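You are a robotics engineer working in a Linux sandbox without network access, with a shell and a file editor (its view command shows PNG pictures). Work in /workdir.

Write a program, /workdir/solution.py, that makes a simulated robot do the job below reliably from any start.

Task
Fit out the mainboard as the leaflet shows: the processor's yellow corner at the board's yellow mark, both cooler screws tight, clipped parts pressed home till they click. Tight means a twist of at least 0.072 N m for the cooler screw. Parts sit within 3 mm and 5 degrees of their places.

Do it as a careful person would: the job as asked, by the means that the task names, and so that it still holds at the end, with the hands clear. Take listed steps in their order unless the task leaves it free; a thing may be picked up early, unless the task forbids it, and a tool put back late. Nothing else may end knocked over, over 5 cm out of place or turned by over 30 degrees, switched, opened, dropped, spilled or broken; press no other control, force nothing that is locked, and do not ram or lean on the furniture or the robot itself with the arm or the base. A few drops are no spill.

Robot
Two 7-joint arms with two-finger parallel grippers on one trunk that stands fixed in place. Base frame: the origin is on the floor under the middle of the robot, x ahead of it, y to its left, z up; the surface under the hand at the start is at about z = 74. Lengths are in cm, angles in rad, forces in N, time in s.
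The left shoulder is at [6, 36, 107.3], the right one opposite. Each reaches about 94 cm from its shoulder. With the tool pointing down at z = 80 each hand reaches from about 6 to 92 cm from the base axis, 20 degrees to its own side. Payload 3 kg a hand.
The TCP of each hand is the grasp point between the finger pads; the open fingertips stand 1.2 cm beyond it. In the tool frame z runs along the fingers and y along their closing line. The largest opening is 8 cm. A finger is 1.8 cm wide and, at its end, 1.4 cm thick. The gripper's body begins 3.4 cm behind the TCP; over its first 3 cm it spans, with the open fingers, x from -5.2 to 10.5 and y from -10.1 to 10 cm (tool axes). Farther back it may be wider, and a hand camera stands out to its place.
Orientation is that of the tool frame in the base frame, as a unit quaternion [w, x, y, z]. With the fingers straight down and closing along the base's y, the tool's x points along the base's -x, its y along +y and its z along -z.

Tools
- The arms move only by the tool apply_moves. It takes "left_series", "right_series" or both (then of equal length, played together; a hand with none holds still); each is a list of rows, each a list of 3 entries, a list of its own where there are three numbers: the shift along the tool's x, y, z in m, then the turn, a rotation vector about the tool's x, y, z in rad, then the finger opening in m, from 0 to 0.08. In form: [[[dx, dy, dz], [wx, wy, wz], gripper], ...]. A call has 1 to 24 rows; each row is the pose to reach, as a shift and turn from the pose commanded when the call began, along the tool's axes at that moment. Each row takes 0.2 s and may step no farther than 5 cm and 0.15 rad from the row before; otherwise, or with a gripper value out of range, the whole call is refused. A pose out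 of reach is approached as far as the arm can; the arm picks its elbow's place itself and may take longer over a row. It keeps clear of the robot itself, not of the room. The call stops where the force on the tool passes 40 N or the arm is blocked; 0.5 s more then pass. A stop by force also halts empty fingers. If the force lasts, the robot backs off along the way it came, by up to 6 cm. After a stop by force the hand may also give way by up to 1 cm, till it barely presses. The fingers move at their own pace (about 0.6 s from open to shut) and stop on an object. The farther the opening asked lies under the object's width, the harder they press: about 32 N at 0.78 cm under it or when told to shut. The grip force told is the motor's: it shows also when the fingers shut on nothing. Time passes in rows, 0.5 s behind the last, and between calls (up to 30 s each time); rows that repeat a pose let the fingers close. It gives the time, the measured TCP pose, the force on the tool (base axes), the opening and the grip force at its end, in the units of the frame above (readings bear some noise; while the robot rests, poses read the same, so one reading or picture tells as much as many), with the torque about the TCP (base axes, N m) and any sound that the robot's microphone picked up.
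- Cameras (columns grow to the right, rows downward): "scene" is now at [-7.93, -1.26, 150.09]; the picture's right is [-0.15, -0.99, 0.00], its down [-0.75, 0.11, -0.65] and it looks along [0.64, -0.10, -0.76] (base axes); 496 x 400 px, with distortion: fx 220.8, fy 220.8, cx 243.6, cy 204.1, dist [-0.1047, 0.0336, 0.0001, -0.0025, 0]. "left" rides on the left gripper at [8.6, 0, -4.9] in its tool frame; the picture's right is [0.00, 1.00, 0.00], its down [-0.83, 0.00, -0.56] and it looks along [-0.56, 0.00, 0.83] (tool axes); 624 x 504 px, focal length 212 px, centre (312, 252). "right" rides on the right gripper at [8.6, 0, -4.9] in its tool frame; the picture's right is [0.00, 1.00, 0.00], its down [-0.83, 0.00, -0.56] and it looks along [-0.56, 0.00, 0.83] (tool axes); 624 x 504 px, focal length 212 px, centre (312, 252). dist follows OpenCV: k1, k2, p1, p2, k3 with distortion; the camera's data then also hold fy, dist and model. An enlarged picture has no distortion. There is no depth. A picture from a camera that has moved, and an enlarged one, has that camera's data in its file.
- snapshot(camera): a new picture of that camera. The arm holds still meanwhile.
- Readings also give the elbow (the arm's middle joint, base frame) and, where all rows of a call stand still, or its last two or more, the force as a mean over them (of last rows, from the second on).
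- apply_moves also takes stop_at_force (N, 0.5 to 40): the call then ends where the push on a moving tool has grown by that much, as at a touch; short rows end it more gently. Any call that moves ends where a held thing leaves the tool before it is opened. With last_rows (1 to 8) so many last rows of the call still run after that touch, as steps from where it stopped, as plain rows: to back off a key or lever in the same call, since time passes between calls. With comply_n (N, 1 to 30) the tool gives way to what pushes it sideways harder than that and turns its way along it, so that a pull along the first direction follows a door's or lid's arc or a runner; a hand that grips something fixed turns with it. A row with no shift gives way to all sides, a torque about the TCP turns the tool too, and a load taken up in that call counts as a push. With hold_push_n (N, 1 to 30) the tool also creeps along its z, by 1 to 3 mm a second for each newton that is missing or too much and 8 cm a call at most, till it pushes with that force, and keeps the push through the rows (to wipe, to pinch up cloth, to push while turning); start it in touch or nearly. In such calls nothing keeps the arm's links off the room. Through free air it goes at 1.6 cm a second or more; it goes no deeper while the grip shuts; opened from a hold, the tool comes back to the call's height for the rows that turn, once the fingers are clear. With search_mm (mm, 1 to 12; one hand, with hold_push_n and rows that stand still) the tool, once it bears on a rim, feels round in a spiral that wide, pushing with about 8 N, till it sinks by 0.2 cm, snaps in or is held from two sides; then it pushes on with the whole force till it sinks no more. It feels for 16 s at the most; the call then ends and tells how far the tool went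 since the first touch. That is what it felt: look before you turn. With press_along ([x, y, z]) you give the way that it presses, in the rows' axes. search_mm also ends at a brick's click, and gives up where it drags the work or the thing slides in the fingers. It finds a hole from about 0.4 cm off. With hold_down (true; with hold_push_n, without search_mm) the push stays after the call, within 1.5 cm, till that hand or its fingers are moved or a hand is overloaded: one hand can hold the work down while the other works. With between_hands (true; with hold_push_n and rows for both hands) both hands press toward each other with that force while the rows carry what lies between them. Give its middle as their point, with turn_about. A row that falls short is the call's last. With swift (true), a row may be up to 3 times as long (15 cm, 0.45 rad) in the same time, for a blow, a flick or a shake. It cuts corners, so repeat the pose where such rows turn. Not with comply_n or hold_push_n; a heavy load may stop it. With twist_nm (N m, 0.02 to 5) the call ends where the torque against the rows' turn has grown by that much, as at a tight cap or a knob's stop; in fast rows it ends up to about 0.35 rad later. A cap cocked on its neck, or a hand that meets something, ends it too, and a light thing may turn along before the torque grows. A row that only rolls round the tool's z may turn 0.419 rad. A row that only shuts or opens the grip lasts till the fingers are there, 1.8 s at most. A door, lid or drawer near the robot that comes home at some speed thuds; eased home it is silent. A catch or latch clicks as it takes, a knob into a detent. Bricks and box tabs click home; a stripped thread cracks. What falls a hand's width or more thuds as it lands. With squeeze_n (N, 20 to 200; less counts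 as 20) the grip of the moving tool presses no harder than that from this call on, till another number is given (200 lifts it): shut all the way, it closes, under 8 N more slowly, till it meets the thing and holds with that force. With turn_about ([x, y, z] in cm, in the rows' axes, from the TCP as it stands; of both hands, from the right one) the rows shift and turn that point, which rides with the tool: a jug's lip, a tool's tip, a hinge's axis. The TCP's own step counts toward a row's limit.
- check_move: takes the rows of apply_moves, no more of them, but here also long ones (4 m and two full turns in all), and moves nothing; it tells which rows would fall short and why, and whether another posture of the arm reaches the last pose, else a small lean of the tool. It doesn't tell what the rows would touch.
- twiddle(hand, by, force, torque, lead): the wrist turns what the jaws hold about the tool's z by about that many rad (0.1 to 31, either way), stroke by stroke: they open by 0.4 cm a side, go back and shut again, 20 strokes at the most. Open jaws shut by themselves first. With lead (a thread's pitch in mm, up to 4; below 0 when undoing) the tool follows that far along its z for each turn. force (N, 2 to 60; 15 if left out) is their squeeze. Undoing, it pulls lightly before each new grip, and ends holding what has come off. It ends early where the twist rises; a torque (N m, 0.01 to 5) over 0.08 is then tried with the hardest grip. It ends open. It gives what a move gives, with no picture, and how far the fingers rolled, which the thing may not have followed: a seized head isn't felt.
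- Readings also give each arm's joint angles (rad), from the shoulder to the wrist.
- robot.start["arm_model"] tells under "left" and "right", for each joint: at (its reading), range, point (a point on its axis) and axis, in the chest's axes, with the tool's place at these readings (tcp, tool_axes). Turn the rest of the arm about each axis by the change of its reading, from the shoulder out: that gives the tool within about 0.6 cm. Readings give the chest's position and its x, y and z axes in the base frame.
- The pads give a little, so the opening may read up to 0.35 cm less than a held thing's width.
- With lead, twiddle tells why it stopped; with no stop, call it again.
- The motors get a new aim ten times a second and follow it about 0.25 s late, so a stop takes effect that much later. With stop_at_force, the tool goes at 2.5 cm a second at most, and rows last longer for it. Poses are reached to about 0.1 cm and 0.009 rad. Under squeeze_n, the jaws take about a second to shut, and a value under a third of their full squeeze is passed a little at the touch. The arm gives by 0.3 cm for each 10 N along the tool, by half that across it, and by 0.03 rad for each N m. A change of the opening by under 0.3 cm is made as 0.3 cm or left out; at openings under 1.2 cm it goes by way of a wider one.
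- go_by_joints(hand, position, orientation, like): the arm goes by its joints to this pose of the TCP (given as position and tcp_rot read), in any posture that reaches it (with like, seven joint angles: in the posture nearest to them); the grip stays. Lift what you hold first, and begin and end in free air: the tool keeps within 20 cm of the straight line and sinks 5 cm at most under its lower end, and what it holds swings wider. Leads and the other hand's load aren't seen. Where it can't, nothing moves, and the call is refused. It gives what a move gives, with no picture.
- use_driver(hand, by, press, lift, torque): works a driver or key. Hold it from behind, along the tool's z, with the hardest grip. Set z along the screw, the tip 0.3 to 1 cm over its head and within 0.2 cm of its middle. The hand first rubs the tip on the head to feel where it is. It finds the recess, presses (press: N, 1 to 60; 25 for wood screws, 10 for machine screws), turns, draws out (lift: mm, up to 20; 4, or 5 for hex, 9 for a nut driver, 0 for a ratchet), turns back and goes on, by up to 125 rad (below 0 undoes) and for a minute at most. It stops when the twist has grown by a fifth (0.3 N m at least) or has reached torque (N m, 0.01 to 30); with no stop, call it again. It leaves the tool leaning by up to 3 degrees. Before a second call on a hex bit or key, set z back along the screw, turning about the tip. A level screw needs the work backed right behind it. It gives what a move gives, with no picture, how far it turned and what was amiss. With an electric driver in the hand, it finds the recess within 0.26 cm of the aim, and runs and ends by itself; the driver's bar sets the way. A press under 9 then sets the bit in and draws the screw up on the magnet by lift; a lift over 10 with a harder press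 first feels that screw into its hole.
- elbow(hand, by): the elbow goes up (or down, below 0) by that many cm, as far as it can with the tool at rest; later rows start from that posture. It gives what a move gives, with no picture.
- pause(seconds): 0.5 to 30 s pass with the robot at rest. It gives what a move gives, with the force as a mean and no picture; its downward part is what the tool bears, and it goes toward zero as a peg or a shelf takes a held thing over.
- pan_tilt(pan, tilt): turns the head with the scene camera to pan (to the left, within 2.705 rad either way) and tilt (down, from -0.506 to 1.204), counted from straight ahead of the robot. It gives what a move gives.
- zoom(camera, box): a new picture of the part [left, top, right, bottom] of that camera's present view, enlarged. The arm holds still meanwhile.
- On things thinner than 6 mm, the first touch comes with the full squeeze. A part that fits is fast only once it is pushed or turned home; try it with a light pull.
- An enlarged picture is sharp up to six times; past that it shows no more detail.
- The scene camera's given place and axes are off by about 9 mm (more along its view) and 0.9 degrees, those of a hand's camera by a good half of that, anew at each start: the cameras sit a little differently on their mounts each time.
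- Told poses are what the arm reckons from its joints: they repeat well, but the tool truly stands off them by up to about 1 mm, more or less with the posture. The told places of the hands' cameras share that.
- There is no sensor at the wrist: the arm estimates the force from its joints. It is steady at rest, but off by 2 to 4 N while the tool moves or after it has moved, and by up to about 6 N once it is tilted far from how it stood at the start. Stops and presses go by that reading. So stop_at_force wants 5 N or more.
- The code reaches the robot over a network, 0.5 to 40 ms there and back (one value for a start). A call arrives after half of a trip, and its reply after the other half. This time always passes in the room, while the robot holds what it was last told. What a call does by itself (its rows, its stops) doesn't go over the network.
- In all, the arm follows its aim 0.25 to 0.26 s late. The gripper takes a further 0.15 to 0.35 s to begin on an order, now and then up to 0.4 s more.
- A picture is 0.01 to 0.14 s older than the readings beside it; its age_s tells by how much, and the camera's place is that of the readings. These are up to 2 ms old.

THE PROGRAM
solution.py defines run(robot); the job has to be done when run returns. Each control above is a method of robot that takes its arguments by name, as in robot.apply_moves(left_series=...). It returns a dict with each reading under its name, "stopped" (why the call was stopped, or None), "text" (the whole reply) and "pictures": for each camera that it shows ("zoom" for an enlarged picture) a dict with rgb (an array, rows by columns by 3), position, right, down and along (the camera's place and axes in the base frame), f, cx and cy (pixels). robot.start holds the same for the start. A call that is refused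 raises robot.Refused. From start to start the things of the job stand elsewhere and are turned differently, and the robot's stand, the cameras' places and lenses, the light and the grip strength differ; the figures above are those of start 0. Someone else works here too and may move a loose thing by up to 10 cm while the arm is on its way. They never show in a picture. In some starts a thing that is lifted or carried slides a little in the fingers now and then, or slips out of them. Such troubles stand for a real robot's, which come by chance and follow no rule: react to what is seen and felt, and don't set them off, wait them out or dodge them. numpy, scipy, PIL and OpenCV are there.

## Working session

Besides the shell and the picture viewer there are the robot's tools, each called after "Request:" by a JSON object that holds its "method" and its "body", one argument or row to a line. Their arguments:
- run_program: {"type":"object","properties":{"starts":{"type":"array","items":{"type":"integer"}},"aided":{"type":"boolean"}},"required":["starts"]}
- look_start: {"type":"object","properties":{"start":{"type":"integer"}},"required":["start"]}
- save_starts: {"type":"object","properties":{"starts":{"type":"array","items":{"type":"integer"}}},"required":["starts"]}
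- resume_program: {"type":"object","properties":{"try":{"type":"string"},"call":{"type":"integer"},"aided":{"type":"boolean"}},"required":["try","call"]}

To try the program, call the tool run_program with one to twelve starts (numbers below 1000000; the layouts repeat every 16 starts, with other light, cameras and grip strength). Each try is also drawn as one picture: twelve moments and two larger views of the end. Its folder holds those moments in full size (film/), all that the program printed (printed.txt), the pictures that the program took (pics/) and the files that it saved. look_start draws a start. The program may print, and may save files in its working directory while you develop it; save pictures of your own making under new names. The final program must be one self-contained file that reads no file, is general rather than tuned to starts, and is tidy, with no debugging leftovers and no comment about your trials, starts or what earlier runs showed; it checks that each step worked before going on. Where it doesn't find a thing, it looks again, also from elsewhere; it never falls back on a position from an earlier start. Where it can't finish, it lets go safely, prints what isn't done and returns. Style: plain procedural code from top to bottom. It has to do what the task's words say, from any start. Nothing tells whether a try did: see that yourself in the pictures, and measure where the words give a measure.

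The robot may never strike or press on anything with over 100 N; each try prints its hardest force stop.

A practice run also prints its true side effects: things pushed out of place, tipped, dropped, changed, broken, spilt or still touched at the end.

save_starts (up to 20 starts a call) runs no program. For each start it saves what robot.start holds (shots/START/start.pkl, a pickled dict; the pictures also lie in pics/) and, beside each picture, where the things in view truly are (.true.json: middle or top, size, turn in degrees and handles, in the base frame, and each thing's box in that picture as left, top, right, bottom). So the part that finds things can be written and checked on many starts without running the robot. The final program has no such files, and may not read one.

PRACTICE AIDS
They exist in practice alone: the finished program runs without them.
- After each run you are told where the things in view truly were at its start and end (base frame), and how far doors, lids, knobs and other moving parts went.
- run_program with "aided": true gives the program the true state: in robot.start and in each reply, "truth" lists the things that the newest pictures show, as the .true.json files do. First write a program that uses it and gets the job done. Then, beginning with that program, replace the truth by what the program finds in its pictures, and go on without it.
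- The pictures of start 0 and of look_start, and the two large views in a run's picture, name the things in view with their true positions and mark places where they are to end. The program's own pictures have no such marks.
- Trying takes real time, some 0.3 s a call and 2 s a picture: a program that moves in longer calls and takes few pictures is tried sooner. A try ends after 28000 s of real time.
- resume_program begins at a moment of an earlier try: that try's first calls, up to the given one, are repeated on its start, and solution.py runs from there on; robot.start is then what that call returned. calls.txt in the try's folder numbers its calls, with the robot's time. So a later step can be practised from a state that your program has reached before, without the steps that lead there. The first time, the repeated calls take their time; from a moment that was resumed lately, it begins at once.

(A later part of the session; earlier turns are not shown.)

```bash
cd /workdir && cat src/f_find.py src/f_locate.py
```

```text
# ---------------------------------------------------------------- finding the things

UPRIGHT_CARD = shift(z=TABLE + 0.6)
POSTURES = {  # how each thing may rest, apart from its place and its turn about the vertical
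    "board": [shift(z=TABLE + 1.6)],
    "leaflet": [shift(z=TABLE + 0.4) @ turn("y", 30)],
    "processor": [shift(z=TABLE + 1.5)],
    "driver": [shift(z=TABLE + 0.65)],
    "screw": [shift(z=TABLE + 0.17) @ turn("y", 75)],
    "memory": [UPRIGHT_CARD],
    "network card": [UPRIGHT_CARD],
    "video card": [UPRIGHT_CARD] + [shift(z=TABLE + 0.4 + 1.9 * np.sin(np.radians(abs(lean)))) @ turn("x", lean)
                                    for lean in (25, 50, 70, 90, 90, 90)],
}
ON_TABLE = {"screw": POSTURES["screw"], "video card": [shift(z=TABLE + 1.97) @ turn("x", 90)], "memory": [],
            "network card": []}  # how a thing is laid on the bare table, if not upright
IN_HOLDER = {"memory 1": flat(-1, -10.4, 0.6, -90), "memory 2": flat(-1, -6, 0.6, -90),
             "network card": shift(-1.4, 0.64, 0.6), "video card": shift(-2.4, 8.66, 0.6)}
IN_STAND = shift(4.2, 0, 0.65)
CARDS, SCREWS = tuple(IN_HOLDER), ("screw 1", "screw 2")


def middle_of(name):
    return apply(S.things[name], model_of(name).middle)


def balance_white(views):
    """Takes the table for grey."""
    for hand in HANDS:
        colours = np.concatenate([view.rgb[::6, ::6].reshape(-1, 3) for view in views if view.hand == hand]) + 1.0
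        S.balance[hand] = (1 / np.median(colours / colours.mean(1, keepdims=True), 0)).astype(np.float32)


def table_edge(views):
    """The x at which the table begins."""
    xs = np.arange(15, 60, 0.25)
    points = np.stack(np.broadcast_arrays(xs[:, None], np.arange(-55, 56, 2), TABLE), -1)
    rises = []
    for view in views:
        near, far = (project(view, points + [dx, 0, 0]) for dx in (-1.5, 1.5))
        grey = np.log(view.rgb.mean(2) + 5)
        rise = grey[cells(grey, far)] - grey[cells(grey, near)]
        rises.append(np.where(in_picture(view, near) & in_picture(view, far), rise.clip(-0.3, 0.3), np.nan))
    rises = np.hstack(rises)
    return xs[(np.nansum(rises, 1) / (np.isfinite(rises).sum(1) + 10)).argmax()]


def blanked(views, names):
    """The views with the floor, the fingers and the named things wiped out."""
    copies = []
    for view in views:
        spots = np.stack(np.meshgrid(*map(np.arange, view.rgb.shape[1::-1])), -1)[::4, ::4]
        mask = (on_level(view, spots, TABLE)[..., 0] > S.table_edge - 1).astype(np.uint8)
        mask = cv2.resize(mask, view.rgb.shape[1::-1]) * view.open
        for pose, half in zip(*joined(fingers_in(view), *[boxes_of(name) for name in names if name in S.things])):
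            corners = project(view, apply(pose, CORNERS * (half + 0.15))).clip(-5000, 5000)
            cv2.fillConvexPoly(mask, cv2.convexHull(corners.astype(np.int32)), 0)
        copies.append(SimpleNamespace(**{**vars(view), "open": mask}))
    return copies


def open_round(name, view, point):
    """The view with all wiped out but what can be seen of a small thing near this point."""
    spots = np.stack(np.meshgrid(*map(np.arange, view.rgb.shape[1::-1])), -1)[::4, ::4]
    points = on_level(view, spots, point[2] + 0.4)
    mask = np.linalg.norm(points - point, axis=2) < 2.2
    mask[mask] = ~covered(points[mask], camera(view)[:3, 3], obstacles(name))
    return SimpleNamespace(**{**vars(view), "open": cv2.resize(np.uint8(mask), view.rgb.shape[1::-1])})


def changed(old, new):
    """A mask of the spots that differ between two pictures taken from about the same place."""
    spots = np.stack(np.meshgrid(*map(np.arange, new.rgb.shape[1::-1])), -1) + 0.5
    spots = np.float32(project(old, on_level(new, spots, TABLE + 2.5)) - 0.5)
    then, now = (np.log(view.rgb.astype(np.float32).mean(2) + 25) for view in (old, new))
    spots -= cv2.phaseCorrelate(cv2.remap(then, spots, None, cv2.INTER_LINEAR), now)[0]
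    then = cv2.remap(then, spots, None, cv2.INTER_LINEAR)
    then += np.median(now - then)
    change = 0
    for blur in (0.8, 2.5):
        a, b = (cv2.GaussianBlur(image, (0, 0), blur) for image in (then, now))
        change += np.abs(b - b.clip(cv2.erode(a, None), cv2.dilate(a, None)))
    change = cv2.GaussianBlur(change * in_picture(old, spots, 10), (0, 0), 3)
    return cv2.dilate(np.uint8(change > max(0.03, 0.3 * change.max())), np.ones((15, 15)))


def blurs_for(name, views, point, coarsest):
    finest = max(0.8 / max(sharpness(view, point) for view in views), 0.012 * model_of(name).radius)
    return np.geomspace(max(coarsest, finest), finest, 4)


def resting(name, pose, height=TABLE):
    """The pose with the thing's middle over the origin and its lowest point at this height."""
    model = model_of(name)
    return shift(*-apply(pose, model.middle)[:2], height - apply(pose, model.edge)[:, 2].min()) @ pose


def tumbled(name, last):
    """Postures in which a thing may have landed: as it last was or on any side, aslant, on top of things."""
    sides = [np.eye(4), turn("x", 180), turn("x", 90), turn("x", -90), turn("y", 90), turn("y", -90)]
    depths = np.repeat(model_of(name).half[::-1], 2)
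    sides = [side for side, depth in zip(sides, depths) if depth < 2.1 * depths.min()]
    sides += [last] * (len(sides) // 2)
    if name in SCREWS:
        sides = POSTURES["screw"] * 5 + [turn("y", lean) for lean in (20, 45, 60, 90, 115, 145, 180)]
    return [resting(name, spin(S.random.normal(size=3) * S.random.choice([0, 0.1, 0.25])) @ sides[k % len(sides)],
                    TABLE + S.random.choice([0, 0, 1.6, 1.6, 2.3, S.random.uniform(0, 5.5)])) for k in range(300)]


def search(name, views, near=(60, 0), radius=100.0, count=24):
    """Looks near a point for a thing that rests as usual. Gives poses and scores, best first."""
    poses = guesses(name, views, POSTURES.get(name.rstrip(" 12"), [shift(z=TABLE)]), 6000, near, radius)
    if name == "leaflet":
        poses = poses[(poses[:, 1, 1] > 0.7) & (poses[:, 0, 3] > near[0] - 22)]  # it faces the robot
    if not len(poses):
        return poses, np.zeros(0)
    blurs = blurs_for(name, views, poses[:, :3, 3].mean(0), 0.14 * model_of(name).radius)
    return climb(name, views, poses, blurs, count=count)


def search_fallen(name, views, near, radius, last):
    """Looks near a point for a thing that may have landed anyhow. Gives poses, best first."""
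    model, maps, postures = model_of(name), relief(name), tumbled(name, last)
    colours = set(model.colour) & set(range(len(HUES)))
    views = blanked(views, [other for other in known("board") if colours & set(model_of(other).colour)])
    below = np.vstack([swung(postures, S.random.uniform(0, 2 * np.pi, 20000)),
                       swung([resting(name, last)], S.random.normal(0, 0.3, 10000))])
    below[:, :2, 3] += near[:2] + S.random.normal(size=(len(below), 2)) * S.random.uniform(0.05, 0.5, (len(below), 1)) * min(radius, 10)
    below[:, 2, 3] -= clearance(name, below, maps[0])
    poses = guesses(name, views, postures, 100000 * (radius > 2), near, radius)
    poses = np.vstack([below, S.random.permutation(poses[misfit(name, poses, maps) < 0.3])[:40000]])
    return climb(name, views, poses, blurs_for(name, views, near, 0.14 * model.radius), FREE, 64, maps)[0]


def known(*left_out):
    return [name for name in S.things if name not in left_out and name not in [h[0] for h in S.held.values() if h]]


def find_holder(views):
    """Finds the card holder by the memory sticks in it, and takes the cards to stand in their places."""
    sticks = search("memory", blanked(views, known()), count=64)[0]
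    poses = np.concatenate([sticks @ inverse(IN_HOLDER[name]) for name in ("memory 1", "memory 2")])
    scores = likeness("holder", views, poses, 0.3)
    for name in ("memory 1", "memory 2"):
        scores += likeness(name, views, poses @ IN_HOLDER[name], 0.3)
    S.things["holder"] = climb("holder", views, poses[[scores.argmax()]], [0.2, 0.1])[0][0]
    for name in ("memory 1", "memory 2", "network card"):
        S.things[name] = S.things["holder"] @ IN_HOLDER[name]


def specks(views):
    """The places of small things that lie on the bare table, the clearest first."""
    found = []
    for view in blanked(views, known()):
        grey = np.log(cv2.GaussianBlur(view.rgb.astype(np.float32).mean(2), (0, 0), 0.8) + 8)
        rough = np.abs(grey - cv2.GaussianBlur(grey, (0, 0), 3)).clip(0, 0.15)
        speck = (cv2.GaussianBlur(rough, (0, 0), 4) - 1.7 * cv2.GaussianBlur(rough * view.open, (0, 0), 12))
        speck *= cv2.erode(view.open, np.ones((9, 9)), borderValue=0)
        v, u = np.nonzero((speck == cv2.dilate(speck, np.ones((15, 15)))) & (speck > 0.004))
        found += zip(speck[v, u], on_level(view, np.column_stack([u, v]), TABLE + 0.4))
    places = []
    for _, place in sorted(found, key=lambda pair: -pair[0]):
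        if S.table_edge + 2.5 < place[0] < 100 and all(np.linalg.norm(place - other) > 2 for other in places):
            places.append(place)
    return places


def take_stock(views):
    """Gives each thing the place where it most likely is."""
    for name in ("stand", "holder", "leaflet", "video card", "block", "rest", "frame", "low sink", "tall sink",
                 "drive sink", "chipset sink", "fan", "cooler"):
        if name == "holder":
            find_holder(views)
            continue
        region = {"video card": lambda: (middle_of("holder"), 28),
                  "leaflet": lambda: (middle_of("board") + [35, 0, 0], 28)}.get(name, tuple)()
        poses, scores = search(name, blanked(views, known(name, "holder" if name == "video card" else "")), *region)
        print(name, np.round(scores[:3], 2), show(poses[0]))  #dbg
        if not len(poses):
            raise Trouble(f"the {name} is not to be seen")
        S.things[name] = poses[0]
        if name == "stand":
            poses = np.array([poses[0], poses[0] @ turn("z", 180)])
            S.things[name] = poses[likeness("driver", views, poses @ IN_STAND, 0.4).argmax()]
            S.things["driver"] = S.things[name] @ IN_STAND
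    S.things["processor"] = raised(S.things["rest"], 1.5)


def renew(name, views):
    """Notes the thing's new place if the views show it to have moved; tells whether they do."""
    old, radius = S.things[name], model_of(name).radius
    alike = [other for other in known(name) if other[:-1] == name[:-1]]
    poses = search(name, blanked(views, ["board"] + alike), middle_of(name), 12 + radius)[0]
    if not len(poses):
        return False
    new = poses[0] @ turn("z", 180 * (name == "stand" and apart(old, poses[0])[1] > 90))
    if np.diff(likeness(name, views, np.array([old, new]), 0.05 * radius)) < 0.35:
        return False
    print("moved", name, show(old), show(new))  #dbg
    S.things[name] = new
    return True


def renew_stock():
    """Surveys the table for loose things that have moved. Gives the views."""
    views = survey()
    for name in known("board", "leaflet", *SCREWS, *S.seats):
        renew(name, views)
    S.doubt = False
    return views


def survey():
    """Pictures of the whole table from high up."""
    views = []
    for hand, y, xs in (("right", -40, (32, 50, 66)), ("left", 36, (32, 50, 66)), ("left", 0, (66, 50, 32))):
        for x in xs:
            travel(hand, shift(x + 8.6, y, 108) @ turn("y", -15 if x > 60 else 0) @ DOWN)
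            views.append(as_view(hand, call("zoom", camera=hand, box=[156, 30, 468, 282])["pictures"]["zoom"]))
            keep("survey", views[-1])  #dbg
    return views


def find_board_and_mounts(board):
    """Looks at the board from several sides with each camera."""
    matches = []
    for hand in HANDS[::-1]:
        for around, lean in ((0, 0), (-60, 20), (-120, 0), (-30, -25)):
            view = look_at(board[:3, 3], 20, 8, around, lean, [hand])
            match = match_dots(view, board, 1.5)
            print(hand, around, lean, match and (show(match[0]), len(match[1])), joints(hand))  #dbg
            keep("board", view)  #dbg
            if match:
                matches.append((view, *match[1:]))
    if min(sum(view.hand == hand for view, _, _ in matches) for hand in HANDS) < 2:
        raise Trouble("the board's dots are not to be seen")
    return calibrate(matches, board)


def fit(name, views, pose, doubt, freedom=LEVEL):
    """Fits a thing that is within about doubt cm of the pose to close views. Gives its pose and its match."""
    model = model_of(name)
    blurs = blurs_for(name, views, apply(pose, model.middle), doubt)
    starts = climb(name, views, jiggled(name, pose[None], 300, doubt, freedom)[0], blurs, freedom, count=8)[0][:3]
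    spread = np.where(freedom, np.repeat([0.5, 0.5 / model.radius], 3), [0.02, 0.02, 0.04, 0.002, 0.002, 0.002])
    others = obstacles(name, "holder") if S.things else None
    fits = [refine(name, views, start, start, spread, shift(*apply(start, model.middle)), others, 3 * blurs[-1])
            for start in [pose, *starts]]
    return max(fits, key=lambda found: found[1] + 0.06 * (found is fits[0]))


def in_sight(name, view, pose):
    """Whether enough of a thing in this pose would show in the picture to tell."""
    model, eye = model_of(name), camera(view)[:3, 3]
    points = apply(pose, model.edge[visible_edges(model, apply(inverse(pose), eye), model.cores)])
    return covered(points, eye, joined(fingers_in(view), obstacles(name, "holder"))).mean() < 0.65


def clear_match(name):
    """The share of its edges that shows a thing to be where it was fitted."""
    return 0.58 if name in SCREWS + CARDS + ("driver",) else 0.72


def yellow_corner(view, pose, match):
    """The processor's pose, turned so that the yellow corner is at its -x, -y; a poor match if that does not show."""
    image = cv2.GaussianBlur(view.rgb.astype(np.float32), (0, 0), 2) * S.balance[view.hand]
    poses = [pose @ turn("z", 90 * k) for k in range(4)]
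    red, green, blue = image[cells(image, project(view, [apply(p, [-1.25, -1.25, 0.44]) for p in poses]))].T
    yellow = (np.minimum(red, green) - blue) / (red + 10)
    print("yellow", yellow)  #dbg
    return poses[yellow.argmax()], match if yellow.max() > np.sort(yellow)[-2] + 0.15 else min(match, 0.4)


def shows_top(name, view, pose):
    """Whether the picture shows the grey label on the fan's hub, or the seams at the frame's corners."""
    if name == "fan":
        image = cv2.GaussianBlur(view.rgb.astype(np.float32), (0, 0), 3) * S.balance[view.hand]
        red, _, blue = image[cells(image, project(view, apply(pose, [0, 0, 1.4])))]
        print("hub", (red - blue) / (red + 10))  #dbg
        return red - blue < 0.33 * (red + 10)
    across, along = np.meshgrid(np.linspace(2.45, 2.8, 12), np.linspace(2.245, 2.485, 13))
    image, seams = np.log(cv2.GaussianBlur(view.rgb[..., 0].astype(np.float32), (0, 0), 0.6) + 5), np.zeros(2)
    for quarter in range(4):
        for side in (-1, 1):
            points = apply(pose @ turn("z", 90 * quarter), np.dstack([side * across, along, 0 * along + 0.7]))
            profile = cv2.remap(image, np.float32(project(view, points) - 0.5), None, cv2.INTER_LINEAR).mean(1)
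            seams[quarter % 2] += (np.minimum(profile[:-6], profile[6:]) - profile[3:-3]).max() / 4
    print("seams", seams)  #dbg
    return seams.max() > 0.025


def right_side(name, views, pose):
    """The pose of the fan or the frame, whose two sides have one shape, with its top where that shows."""
    sides = [pose, pose @ shift(z=2 * model_of(name).middle[2]) @ turn("x", 180)]
    facing = np.array([[unit(apply(inverse(side), camera(view)[:3, 3]))[2] for side in sides] for view in views])
    view, side = np.unravel_index(facing.argmax(), facing.shape)
    return sides[side if shows_top(name, views[view], sides[side]) else 1 - side]


def put(name, pose):
    """Notes where a thing is. The board takes the parts on it along."""
    if name in SCREWS and abs(pose[2, 2]) < 0.9:
        pose = pose @ turn("z", np.degrees(np.arctan2(-pose[2, 1], -pose[2, 0])))  # its x points down
    S.things[name] = pose
    if name == "board":
        S.things.update({part: pose @ seat for part, seat in S.seats.items()})


def levelled(pose):
    return flat(*pose[:3, 3], heading(pose))


def inspect(name, pose, level=True):
    """Looks from close by whether the thing is near this pose. Gives the pose that fits best and its match.

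    If the thing is thought to rest level, one picture may do.
    """
    model = model_of(name)
    target, views, found, match = apply(pose, model.middle), [], pose, 0
    if name == "board":
        match = match_dots(look_at(target, 20, 9), pose, 1.5)
        return (levelled(match[0]), 1) if match else (pose, 0)
    for around, lean, freedom in ((0, 0, LEVEL if level else FREE), (-70, 20, FREE)):
        try:
            views.append(look_at(target, 11 + model.radius, 1.2 * model.radius + 2, around, lean,
                                 name=name if name in SCREWS else None))
        except NoWay:
            break
        guess = pose
        if name in SCREWS and not level:
            guess = search_fallen(name, [open_round(name, view, target) for view in views], target, 1, found)[0]
        elif name in SCREWS and pose[2, 2] < 0.9:
            guess = [*search(name, blanked(views, known(name)), target, 2.5)[0], pose][0]
        found, match = fit(name, views, guess, 0.1 if name in SCREWS else 0.4, freedom)
        keep(name, views[-1], pose=found)  #dbg
        print("inspect", name, show(pose), show(found), round(match, 2), likeness(name, views, found[None], 0.05))  #dbg
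        if name in SCREWS:
            match = min(match, likeness(name, views, found[None], 0.05)[0])
        if name == "processor" and found[2, 2] > 0.3:
            found, match = yellow_corner(views[-1], found, match)
        if match < 0.25 or match > clear_match(name) and level and name != "video card":
            break
    if name in ("fan", "frame") and name in S.lost and views:
        found = right_side(name, views, found)
    return found, match


def candidates(name, views, near, radius):
    """The poses near a point at which the views suggest the thing to rest as usual, the likeliest first."""
    if name not in SCREWS:
        carriers = {"processor": "rest", "driver": "stand"}.get(name, "holder" if name in CARDS else None)
        poses, scores = search(name, blanked(views, known(name, carriers)), near, radius)
        return list(poses[scores > 0.55][:3])
    lying = [shift(*place[:2]) @ shift(-0.65) @ POSTURES["screw"][0] for place in specks(views)]
    standing = [S.things["block"] @ shift(x, 0, 0.8) for x in (-1.8, 1.8)]
    return [pose for pose in lying[:3] + standing + lying[3:10] if np.linalg.norm(pose[:2, 3] - near[:2]) < radius]


def near_seats(name, near, radius):
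    """The poses near a point in which the part would lie if it had fallen onto a seat for its kind."""
    seats = [S.things["board"] @ PARTS[other].seats[0] for other in PARTS if other[:-1] == name[:-1]]
    return [raised(seat, 0.2 * PARTS[name].clips) for seat in seats if np.linalg.norm(seat[:2, 3] - near[:2]) < radius]


def is_other(name, pose):
    """Whether this is where the other thing of the same kind is."""
    return any(np.linalg.norm(apply(pose, model_of(name).middle) - middle_of(other)) < 1.2
               for other in known(name) if other[:-1] == name[:-1])


def look_for(name, views, near, radius, last):
    """Inspects the places that the views suggest. Gives the best pose and its match."""
    usual, fallen, best = candidates(name, views, near, radius), [], (None, 0)
    poses = usual
    if last is not None and name != "board":
        usual += near_seats(name, near, radius)
        fallen = list(search_fallen(name, views, near, radius, last)[:6])
        scores = likeness(name, views, np.array(usual + fallen), 0.04 * model_of(name).radius)
        scores[:len(usual)] += 0.3 if name in SCREWS else 0.1
        poses = [(usual + fallen)[k] for k in np.argsort(-scores) if scores[k] > 0.25 or k < len(usual)]
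    for pose in [pose for pose in poses if not is_other(name, pose)][:8 if name in SCREWS else 4]:
        S.things[name], level = pose, any(pose is other for other in usual)
        found, match = inspect(name, pose, level)
        del S.things[name]
        match -= 0 if level else misfit(name, found[None], relief(name))[0]
        if match > best[1] and not is_other(name, found):
            best = found, match
        if best[1] > max(clear_match(name), 0.68):
            break
    return best


def look_round(point, radius):
    """Views from up to three sides of all that lies round a point."""
    views, turned = [], S.random.uniform(-20, 20)
    for around, lean in ((0, 0), (-70, 20), (-40, -20)):
        try:
            views.append(look_at(point, 16 + radius, radius, turned + around, lean))
            keep("wide", views[-1])  #dbg
        except NoWay:
            continue
    return views


def board_changes():
    """New views of the board, with all wiped out that looks as it did before the screws were fetched."""
    views = []
    for old in S.before:
        travel(old.hand, old.tool)
        view = photograph(old.hand, middle_of("board") + [0, 0, 2], 14)
        view.open = changed(old, view)
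        keep("changes", view, old=_plain(old))  #dbg
        views.append(view)
    return views


def rests_as_usual(name):
    """Whether the thing is thought to rest as it would if it had not fallen."""
    pose = S.things[name]
    if name in SCREWS:
        return pose[2, 2] > 0.98 or abs(pose[2, 2] - 0.26) < 0.1 and pose[2, 3] < TABLE + 0.3
    return pose[2, 2] > 0.999 or name in CARDS


def locate(name):
    """Measures where a thing is. If it is not where it was, looks round that place and then everywhere."""
    if name in S.things:
        pose, match = inspect(name, S.things[name], rests_as_usual(name))
        if match > clear_match(name):
            return put(name, pose)
        S.lost[name] = S.things.pop(name)
        renew_stock()
    last, size = S.lost.get(name), model_of(name).radius
    near = middle_of("block") if last is None else np.append(apply(last, model_of(name).middle)[:2], TABLE + 1)
    wiped = ["board", *S.seats] if name in SCREWS else []  # there, much looks like a screw
    searches = [(30, board_changes)] * (name in SCREWS) + [(10 + size, lambda: blanked(look_round(near, 10 + size), wiped))]
    for radius, look in searches * (last is not None) + [(100, lambda: blanked(renew_stock(), wiped))]:
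        pose, match = look_for(name, look(), near, radius, last)
        if match > 0.85 * clear_match(name):
            S.lost.pop(name, None)
            return put(name, pose)
    raise Trouble(f"the {name} is not to be seen")


def prepare():
    """Finds all things, and how the cameras sit on the hands."""
    S.things = {}
    views = survey()
    balance_white(views)
    S.table_edge = table_edge(views)
    boards = search("board", blanked(views, []))[0]
    if not len(boards):
        raise Trouble("the board is not to be seen")
    S.things["board"] = boards[0]
    take_stock(views)
    S.things = {"board": find_board_and_mounts(S.things["board"])}
    take_stock(views)
    checkpoint("stock")  #dbg
    for pose in candidates(SCREWS[0], views, middle_of("block"), 35):
        missing = [name for name in SCREWS if name not in S.things]
        if missing and not is_other(missing[0], pose):
            pose, match = inspect(missing[0], pose)
            if match > clear_match(missing[0]) and not is_other(missing[0], pose):
                put(missing[0], pose)
```

```bash
cd /workdir && cat src/g_plan.py
```

```text
# ---------------------------------------------------------------- planning

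def from_above(cost, yaw, span, x, y, tips, top):
    """Grasps (cost, pose, width) with the fingertips at the height tips, upright and leaning."""
    result = []
    for lean in np.radians([0, -12, 12, -24, 24, -36, 36, -48, 48]):
        depth = top - tips
        corner = (1.2 * np.sin(lean) - 0.9 * np.cos(lean) * np.sign(lean)) * max(1 - depth / 1.8, 0)
        corner *= min(1, 0.9 * abs(np.tan(lean)) / depth)  # a shallow grasp is made with the pad's lower corner
        pose = shift(-corner, 0, tips + 1.2 * np.cos(lean) + 0.9 * abs(np.sin(lean))) @ spin([0, -lean, 0]) @ DOWN
        result.append((cost + 8 * lean ** 2 + abs(lean), flat(x, y, 0, yaw) @ pose, span))
    return result


def seen_from(frame, grasps):
    return [(cost, frame @ pose, span) for cost, pose, span in grasps]


def holds_from(grasps, rolls=(0,), play=0.8):
    """The grasps, either way round, with the tool's pose and the fingers' width both shut and open.

    The open fingers may come rolled about the thing's x by some degrees; shutting them turns it square.
    """
    table = [(cost + abs(roll) / 9, pose @ turn("z", flip), span, span + play + abs(roll) / 18,
              shift(*pose[:3, 3]) @ turn("x", roll) @ shift(*-pose[:3, 3]) @ pose @ turn("z", flip), roll == 0, span - 0.4)
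             for cost, pose, span in grasps for flip in (0, 180) for roll in rolls if span * abs(roll) < 75]
    return SimpleNamespace(**dict(zip(("cost", "grasp", "span", "opening", "reach", "square", "least"),
                                      map(np.array, zip(*table)))))


def hold_of(holds, k):
    return SimpleNamespace(**{key: values[k] for key, values in vars(holds).items()})


def part(seat, ways, entry, home, grasps, clips=True, **options):
    """A part: its seat on the board, in how many ways it fits there, how far above the seat it may first
    meet something, under which height it has found its way in, and how it can be held."""
    return SimpleNamespace(seats=np.array([flat(*seat, 360 * k / ways) for k in range(ways)]), entry=entry,
                           home=home, clips=clips, holds=holds_from(grasps, **options))


SCREW_LYING = inverse(POSTURES["screw"][0]) @ shift(z=TABLE)
SCREW_GRASPS = (
    [(abs(lean) / 15 + 0.3 * abs(x), shift(z=1.17) @ turn("y", lean) @ shift(x, 0, 0.95) @ DOWN, 0.9)
     for lean in (0, -10, 10, -20, 20) for x in (0, -0.45, 0.45) if x * lean <= 0]
    + [(0, SCREW_LYING @ shift(-0.22, 0, 1.28) @ DOWN, 0.45)]
    + seen_from(SCREW_LYING, from_above(1, 0, 0.9, 1.13, 0, 0.08, 0.8)))
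VIDEO_GRASPS = (
    [grasp for x in (0.3, -1.3) for grasp in from_above(abs(x), 0, 2.1, x, -0.975, 4.1, 6.33)]
    + [grasp for x, bottom in ((7.4, 0.54), (-3.1, 0)) for grasp in seen_from(
        turn("x", -90), from_above(0, 0, 6.33 - bottom, x, -(6.33 + bottom) / 2, -1.1, 0.9))]
    + seen_from(turn("x", 90), from_above(0, 0, 5.28, 7.4, 3.46, 0.4, 1.93)))
MEMORY_GRASPS = [grasp for y in (0, -2.5, 2.5) for grasp in from_above(abs(y), 90, 0.62, 0, y, 1.9, 3.45)]
NETWORK_GRASPS = [grasp for x in (0.3, -1.3, 1.8) for grasp in from_above(abs(x - 0.3), 0, 0.76, x, -0.3, 3.2, 5)]
PARTS = {  # in the leaflet's order
    "processor": part((-1.4, 4, 0.3), 1, 0.3, 0.13, from_above(0, 0, 3.15, 0, 0, 0.2, 0.44)
                      + from_above(0.3, 90, 3.15, 0, 0, 0.2, 0.44), clips=False, play=0.4),
    "frame": part((-1.4, 4, 0), 4, 0.75, 0.18, from_above(0, 0, 5.78, 0, 0, 0.2, 0.7)
                  + from_above(0, 90, 5.78, 0, 0, 0.2, 0.7), clips=False),
    "low sink": part((-1.4, 8.8, 0.14), 2, 0.75, 0.4, from_above(0, 0, 1.6, 0, 0, 0.75, 1.5)
                     + from_above(3, 90, 4.8, 0, 0, 0.8, 1.5)),
    "tall sink": part((-8.6, 4.4, 0.14), 2, 0.75, 0.4, from_above(0, 0, 4.6, 0, 0, 1.0, 2.2)
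                      + from_above(1, 90, 2.2, 0, 0, 0.7, 2.2)),
    "drive sink": part((-3.6, -1.4, 0.14), 2, 0.75, 0.4, from_above(0, 0, 2.2, 0, 0, 0.64, 1)
                       + from_above(3, 90, 6, 0, 0, 0.45, 1)),
    "chipset sink": part((8, -6.8, 0.14), 2, 0.75, 0.4, from_above(0, 0, 3.6, 0, 0, 0.25, 1.2)
                         + from_above(0.5, 0, 3.6, 0, 0, 0.66, 1.2) + from_above(3, 90, 2.6, 0, 0, 0.45, 1.2)),
    "cooler": part((-1.4, 4, 0.74), 2, 0.95, 0.25, from_above(0, 0, 5.8, 0, 0, 1.3, 3)
                   + from_above(2, 90, 5.8, 0, 0, 1.4, 3), clips=False),
    "screw 1": part((3.3, 4, 0.82), 48, 0.55, 0.25, SCREW_GRASPS, clips=False),
    "screw 2": part((-6.1, 4, 0.82), 48, 0.55, 0.25, SCREW_GRASPS, clips=False),
    "fan": part((-1.4, 4, 3.74), 4, 0.6, 0.35, from_above(0, 0, 6, 0, 0, 0.25, 1.5)
                + from_above(0, 90, 6, 0, 0, 0.25, 1.5)),
    "memory 1": part((6.6, 2.8, 0.19), 1, 0.6, 0.37, MEMORY_GRASPS),
    "memory 2": part((9, 2.8, 0.19), 1, 0.6, 0.37, MEMORY_GRASPS),
    "network card": part((-6.35, -8.8, 0.15), 1, 0.6, 0.37, NETWORK_GRASPS),
    "video card": part((-3.2, -4.4, 0.15), 1, 0.8, 0.55, VIDEO_GRASPS, rolls=(0, -11, 11, -20, 20, -28, 28)),
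}
DRIVER_HOLDS = holds_from(from_above(0, 90, 4.2, 0, 0, 18.2, 21.7) + from_above(1, 0, 4.2, 0, 0, 18.2, 21.7), play=1.6)


def pinched(points, pose, spare):
    """The range in the tool's y of the points that lie between the pads, taken as larger by spare."""
    x, y, z = apply(inverse(pose), points).T
    y = y[(np.abs(x) < 0.9 + spare) & (np.abs(z - 0.3) < 0.9 + spare)]
    return np.array([y.min(), y.max()]) if len(y) else np.zeros(2)


def makeshift_holds(name, play=0.8, askew=False):
    """Holds for a thing that has fallen anyhow: from above, closing along one of its own axes.

    Askew, they close in any direction, and the thing may turn in the fingers as they shut.
    """
    model, vertical, grasps = model_of(name), S.things[name][2, :3], []
    ways = np.eye(3)[np.abs(vertical) < 0.55]
    for across in [(turn("z", yaw) @ S.things[name])[0, :3] for yaw in range(0, 180, 15)] if askew else ways:
        frame, up = np.eye(4), unit(vertical - across * (vertical @ across))
        frame[:3, :3] = np.column_stack([np.cross(across, up), across, up])
        frame[:3, 3] = model.middle
        points = apply(inverse(frame), np.vstack([model.face, model.edge]))
        step = min(model.radius / 3, 1.1)
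        count = int((points[:, 0].max() + 0.5) / step)
        for x in step * np.arange(-count, count + 1):
            top = points[np.abs(points[:, 0] - x) < 0.9, 2].max(initial=-np.inf)
            for tips in {max(points[:, 2].min() + 0.1, top - depth) for depth in (0.32, 0.5, 1, 1.7)[not askew:]}:
                for cost, pose, _ in from_above(abs(x) / 3, 0, 0, x, 0, tips, top) if top > tips + 0.2 else []:
                    inner, outer = pinched(points, pose, -0.1), pinched(points, pose, 0.1)
                    if 0.3 < np.ptp(inner) and np.ptp(outer) < 7.1 and (askew or np.ptp(outer) < np.ptp(inner) + 0.1):
                        span = outer if askew else inner
                        grasps.append((cost + 0.6 / (top - tips), frame @ pose @ shift(y=span.mean()), np.ptp(span)))
    if not grasps:
        raise Trouble(f"the {name} offers no hold")
    holds = holds_from(grasps, play=play)
    holds.least *= not askew
    return holds


def hand_gaps(poses, openings, others, floor=TABLE):
    """The least gap to the others of the hand at each pose with each opening, and on its way in."""
    least = np.zeros(len(poses))
    for opening in np.unique(openings):
        these = openings == opening
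        least[these] = np.minimum(*(gaps(poses[these] @ shift(z=-back), hand_boxes(opening), others, floor)
                                    for back in (0, 1.5)))
    return least


def strain(hand, poses, openings, others, rise=3.5, slack=0.0):
    """How awkward each pose is for the hand, which also has to rise from it; infinite where it cannot.

    With slack, the hand may seem to overlap the others by that much.
    """
    costs = np.full(len(poses), np.inf)
    gap = hand_gaps(poses, openings, others) + slack
    fine = np.flatnonzero(gap > 0.03)
    if len(fine):
        angles, room = postures(hand, poses[fine])
        room = np.minimum(room, postures(hand, raised(poses[fine], rise))[1])
        gap = np.minimum.reduce([gap[fine], arm_gaps(hand, angles) + 0.5,
                                 hand_gaps(raised(poses[fine], 1.5), openings[fine], others) + slack])
        costs[fine] = np.where(np.minimum(room, gap) > 0.03, 0.12 / room.clip(0.03) + 0.1 / gap.clip(0.03), np.inf)
    return costs


def easiest(hand, places, grasps, openings, others, rise=3.5, slack=0.0):
    """For each grasp, the least strain with the thing at one of the places, and that place."""
    poses = (np.asarray(places)[:, None] @ grasps).reshape(-1, 4, 4)
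    table = strain(hand, poses, np.tile(openings, len(places)), others, rise, slack).reshape(len(places), -1)
    return table.min(0), np.asarray(places)[table.argmin(0)]


def hold_costs(name, holds):
    """The costs of the holds; infinite where the gripper's body would touch the thing."""
    poses, halves = hand_boxes(8)
    clear = gaps(holds.grasp, (poses[6:], halves[6:]), model_of(name).boxes, -np.inf) > 0.15
    return np.where(clear, holds.cost, np.inf)


def seat_costs(name, hand, holds):
    """The strain of seating the part with this hand in each of the holds."""
    return easiest(hand, S.things["board"] @ PARTS[name].seats, holds.grasp, holds.span + 0.4, obstacles(name))[0]


def meetings(name, giver, given, taken):
    """Low poses of the part in free air where the one hand can hold it so and the other take it so."""
    down, across = unit(given[:3, 2] + taken[:3, 2]), unit(taken[:3, 2] - given[:3, 2]) * side_of(giver)
    level = np.eye(4)
    level[:3, :3] = np.cross(down, across), across, -down
    level = level @ shift(*-(given[:3, 3] + taken[:3, 3]) / 2)
    poses = np.array([flat(x, y, z, yaw) @ turn("y", lean) @ level for x in (42, 52, 62) for y in (-24, -12, 0, 12, 24)
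                      for z in (79, 83, 88, 94) for yaw in (0, -30, 30) for lean in (0, -20)])
    others = obstacles(name)
    costs = np.where(gaps(poses, model_of(name).boxes, others) > 2, (poses @ given)[:, 2, 3] / 10, np.inf)
    costs += 1.0 * (np.abs(apply(inverse(S.things["board"]), (poses @ given)[:, :3, 3])[:, :2]) < 15).all(1)
    for hand, grasp in ((giver, given), (other_hand(giver), taken)):
        fine = np.flatnonzero(np.isfinite(costs) & (gaps(poses @ grasp, hand_boxes(8), others) > 1.5))
        if not len(fine):
            return []
        angles, room = postures(hand, poses[fine] @ grasp)
        room = np.minimum(room, postures(hand, poses[fine] @ grasp @ shift(z=-8))[1])
        more = np.full(len(poses), np.inf)
        more[fine] = np.where((room > 0.2) & (arm_gaps(hand, angles) > 1), 0.5 / room.clip(0.2), np.inf)
        costs += more
    return poses[np.argsort(costs)[:min(6, np.isfinite(costs).sum())]]


def taking_costs(name, taker):
    """The costs of the part's holds for a hand that is to take it over and seat it."""
    holds = PARTS[name].holds
    return np.where(holds.square, hold_costs(name, holds) + seat_costs(name, taker, holds), np.inf)


def handovers(name, giver, given, span, costs, slack=0.0):
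    """The ways in which the other hand can take the part over, as its hold and the part's pose."""
    holds = PARTS[name].holds
    gap = hand_gaps(holds.grasp, holds.opening, placed(hand_boxes(span + 0.5), given), -np.inf) + slack
    askew = np.abs(holds.grasp[:, :3, 2] @ given[:3, 2]) < 0.95
    costs = np.where((gap > 0.05) & askew, costs + 0.1 / gap.clip(0.05), np.inf)
    for k in np.argsort(costs)[:min(4, np.isfinite(costs).sum())]:
        for pose in meetings(name, giver, given, holds.grasp[k]):
            yield hold_of(holds, k), pose


def free_spots(name, lying=None):
    """Poses at which the thing could lie on the bare table, as usual or in the given postures."""
    model = model_of(name)
    places = [shift(x, y) for x in np.arange(S.table_edge + model.radius + 3, 70, 3) for y in range(-48, 49, 3)]
    room = (shift(z=TABLE + 2)[None], np.array([[model.radius + 2.5] * 2 + [1]]))
    costs = [max(np.linalg.norm(place[:2, 3] - shoulder(hand)[:2]) for hand in HANDS) - 2 * gap
             + 0.25 * np.linalg.norm(place[:2, 3] - middle_of(name)[:2]) if gap > 0 else np.inf
             for place, gap in zip(places, gaps(places, room, obstacles(name), -np.inf))]
    chosen = []
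    for k in np.argsort(costs)[:np.isfinite(costs).sum()]:
        if len(chosen) < 4 and all(np.linalg.norm(places[k] - other) > 7 for other in chosen):
            chosen.append(places[k])
    return [place @ turn("z", yaw) @ shift(*-apply(pose, model.middle)[:2]) @ pose for place in chosen
            for yaw in range(0, 360, 45) for pose in lying or ON_TABLE.get(name.rstrip(" 12"), [shift(z=TABLE)])]


def picks_of(name, holds, rise=3.5, slack=0.0):
    """The ways to take the thing up, the easiest first; those that have been tried before cost more."""
    pose, picks = S.things[name], []
    standing = name in SCREWS and abs(pose[2, 2]) > 0.9
    alike = [pose @ turn("z", yaw) for yaw in (range(0, 360, 30) if standing else [0])]
    for hand in HANDS:
        costs, poses = easiest(hand, alike, holds.reach, holds.opening, obstacles(name), rise, slack)
        costs += hold_costs(name, holds)
        picks += [SimpleNamespace(cost=costs[k] + 0.7 * S.tried.count((name, hand, k)), hand=hand, number=k,
                                  pose=poses[k], hold=hold_of(holds, k)) for k in np.flatnonzero(np.isfinite(costs))]
    return sorted(picks, key=lambda plan: plan.cost)


def cheapest(picks, more):
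    """The best pick, given what each hold costs each hand later on, and its cost; None if there is none."""
    costs = [plan.cost + more[plan.hand][plan.number] for plan in picks] + [np.inf]
    return picks[np.argmin(costs)] if min(costs) < np.inf else None, min(costs)


def pick_to_pass(name, picks):
    """The easiest pick after which the other hand can take the part over and seat it."""
    costs = {hand: taking_costs(name, other_hand(hand)) for hand in HANDS}
    for plan in picks[:400]:
        for _ in handovers(name, plan.hand, plan.hold.grasp, plan.hold.span, costs[plan.hand]):
            return plan
    return None


def pick_to_lay(name, picks):
    """The easiest pick after which the part can be laid on the table the right way up."""
    spots = free_spots(name)
    for plan in [plan for plan in picks if spots and (spots[0] @ plan.hold.grasp)[2, 2] < -0.5][:24]:
        if easiest(plan.hand, spots, plan.hold.grasp[None], [plan.hold.span + 0.6], obstacles(name))[0][0] < np.inf:
            return plan
    return None


def plan_pick(name, laid):
    """How to pick the part up, and what for: to "seat" it, to "lay" it down in a handier way, or to "free" it.

    It is laid down where there is no other way, or, unless that has been done before, only an awkward one.
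    """
    for play, slack in ((None, 0), (0.8, 0), (0.4, 0.15)):
        holds = makeshift_holds(name, play) if play else PARTS[name].holds
        picks = picks_of(name, holds, slack=slack)
        direct, cost = cheapest(picks, {hand: seat_costs(name, hand, holds) for hand in HANDS})
        print("plan", name, play, len(picks), round(float(cost), 1))  #dbg
        aside = pick_to_lay(name, picks) if cost > 6 else None
        if laid or name in CARDS + SCREWS or not aside:
            plan = direct or pick_to_pass(name, picks)
            if plan:
                return plan, "seat"
        if aside:
            return aside, "lay"
    for play, slack in ((0.7, 0), (0.4, 0.15), (0.3, 0.35)):
        for plan in picks_of(name, makeshift_holds(name, play, askew=True), slack=slack):
            print("plan askew", name, play, round(float(plan.cost), 1))  #dbg
            return plan, "free"
    raise Trouble(f"no hand can take the {name}")


def plan_driver():
    """How to pick the driver up so that it reaches both screws and its stand."""
    for makeshift in (False, True):
        holds = makeshift_holds("driver") if makeshift else DRIVER_HOLDS
        stops = [S.things["board"] @ PARTS[name].seats[::4] @ shift(z=1) for name in SCREWS] + [driver_places(range(0, 360, 30))]
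        more = {hand: sum(easiest(hand, places, holds.grasp, holds.span, obstacles("driver"))[0]
                          for places in stops) for hand in HANDS}
        plan, cost = cheapest(picks_of("driver", holds, 8), more)
        print("plan driver", makeshift, cost)  #dbg
        if plan:
            return plan
    raise Trouble("no hand can bring the driver to the screws")


def driver_places(yaws):
    """The driver's pose in its stand, turned by each of these angles."""
    return np.array([S.things["stand"] @ S.in_stand @ turn("z", yaw) for yaw in yaws])
```

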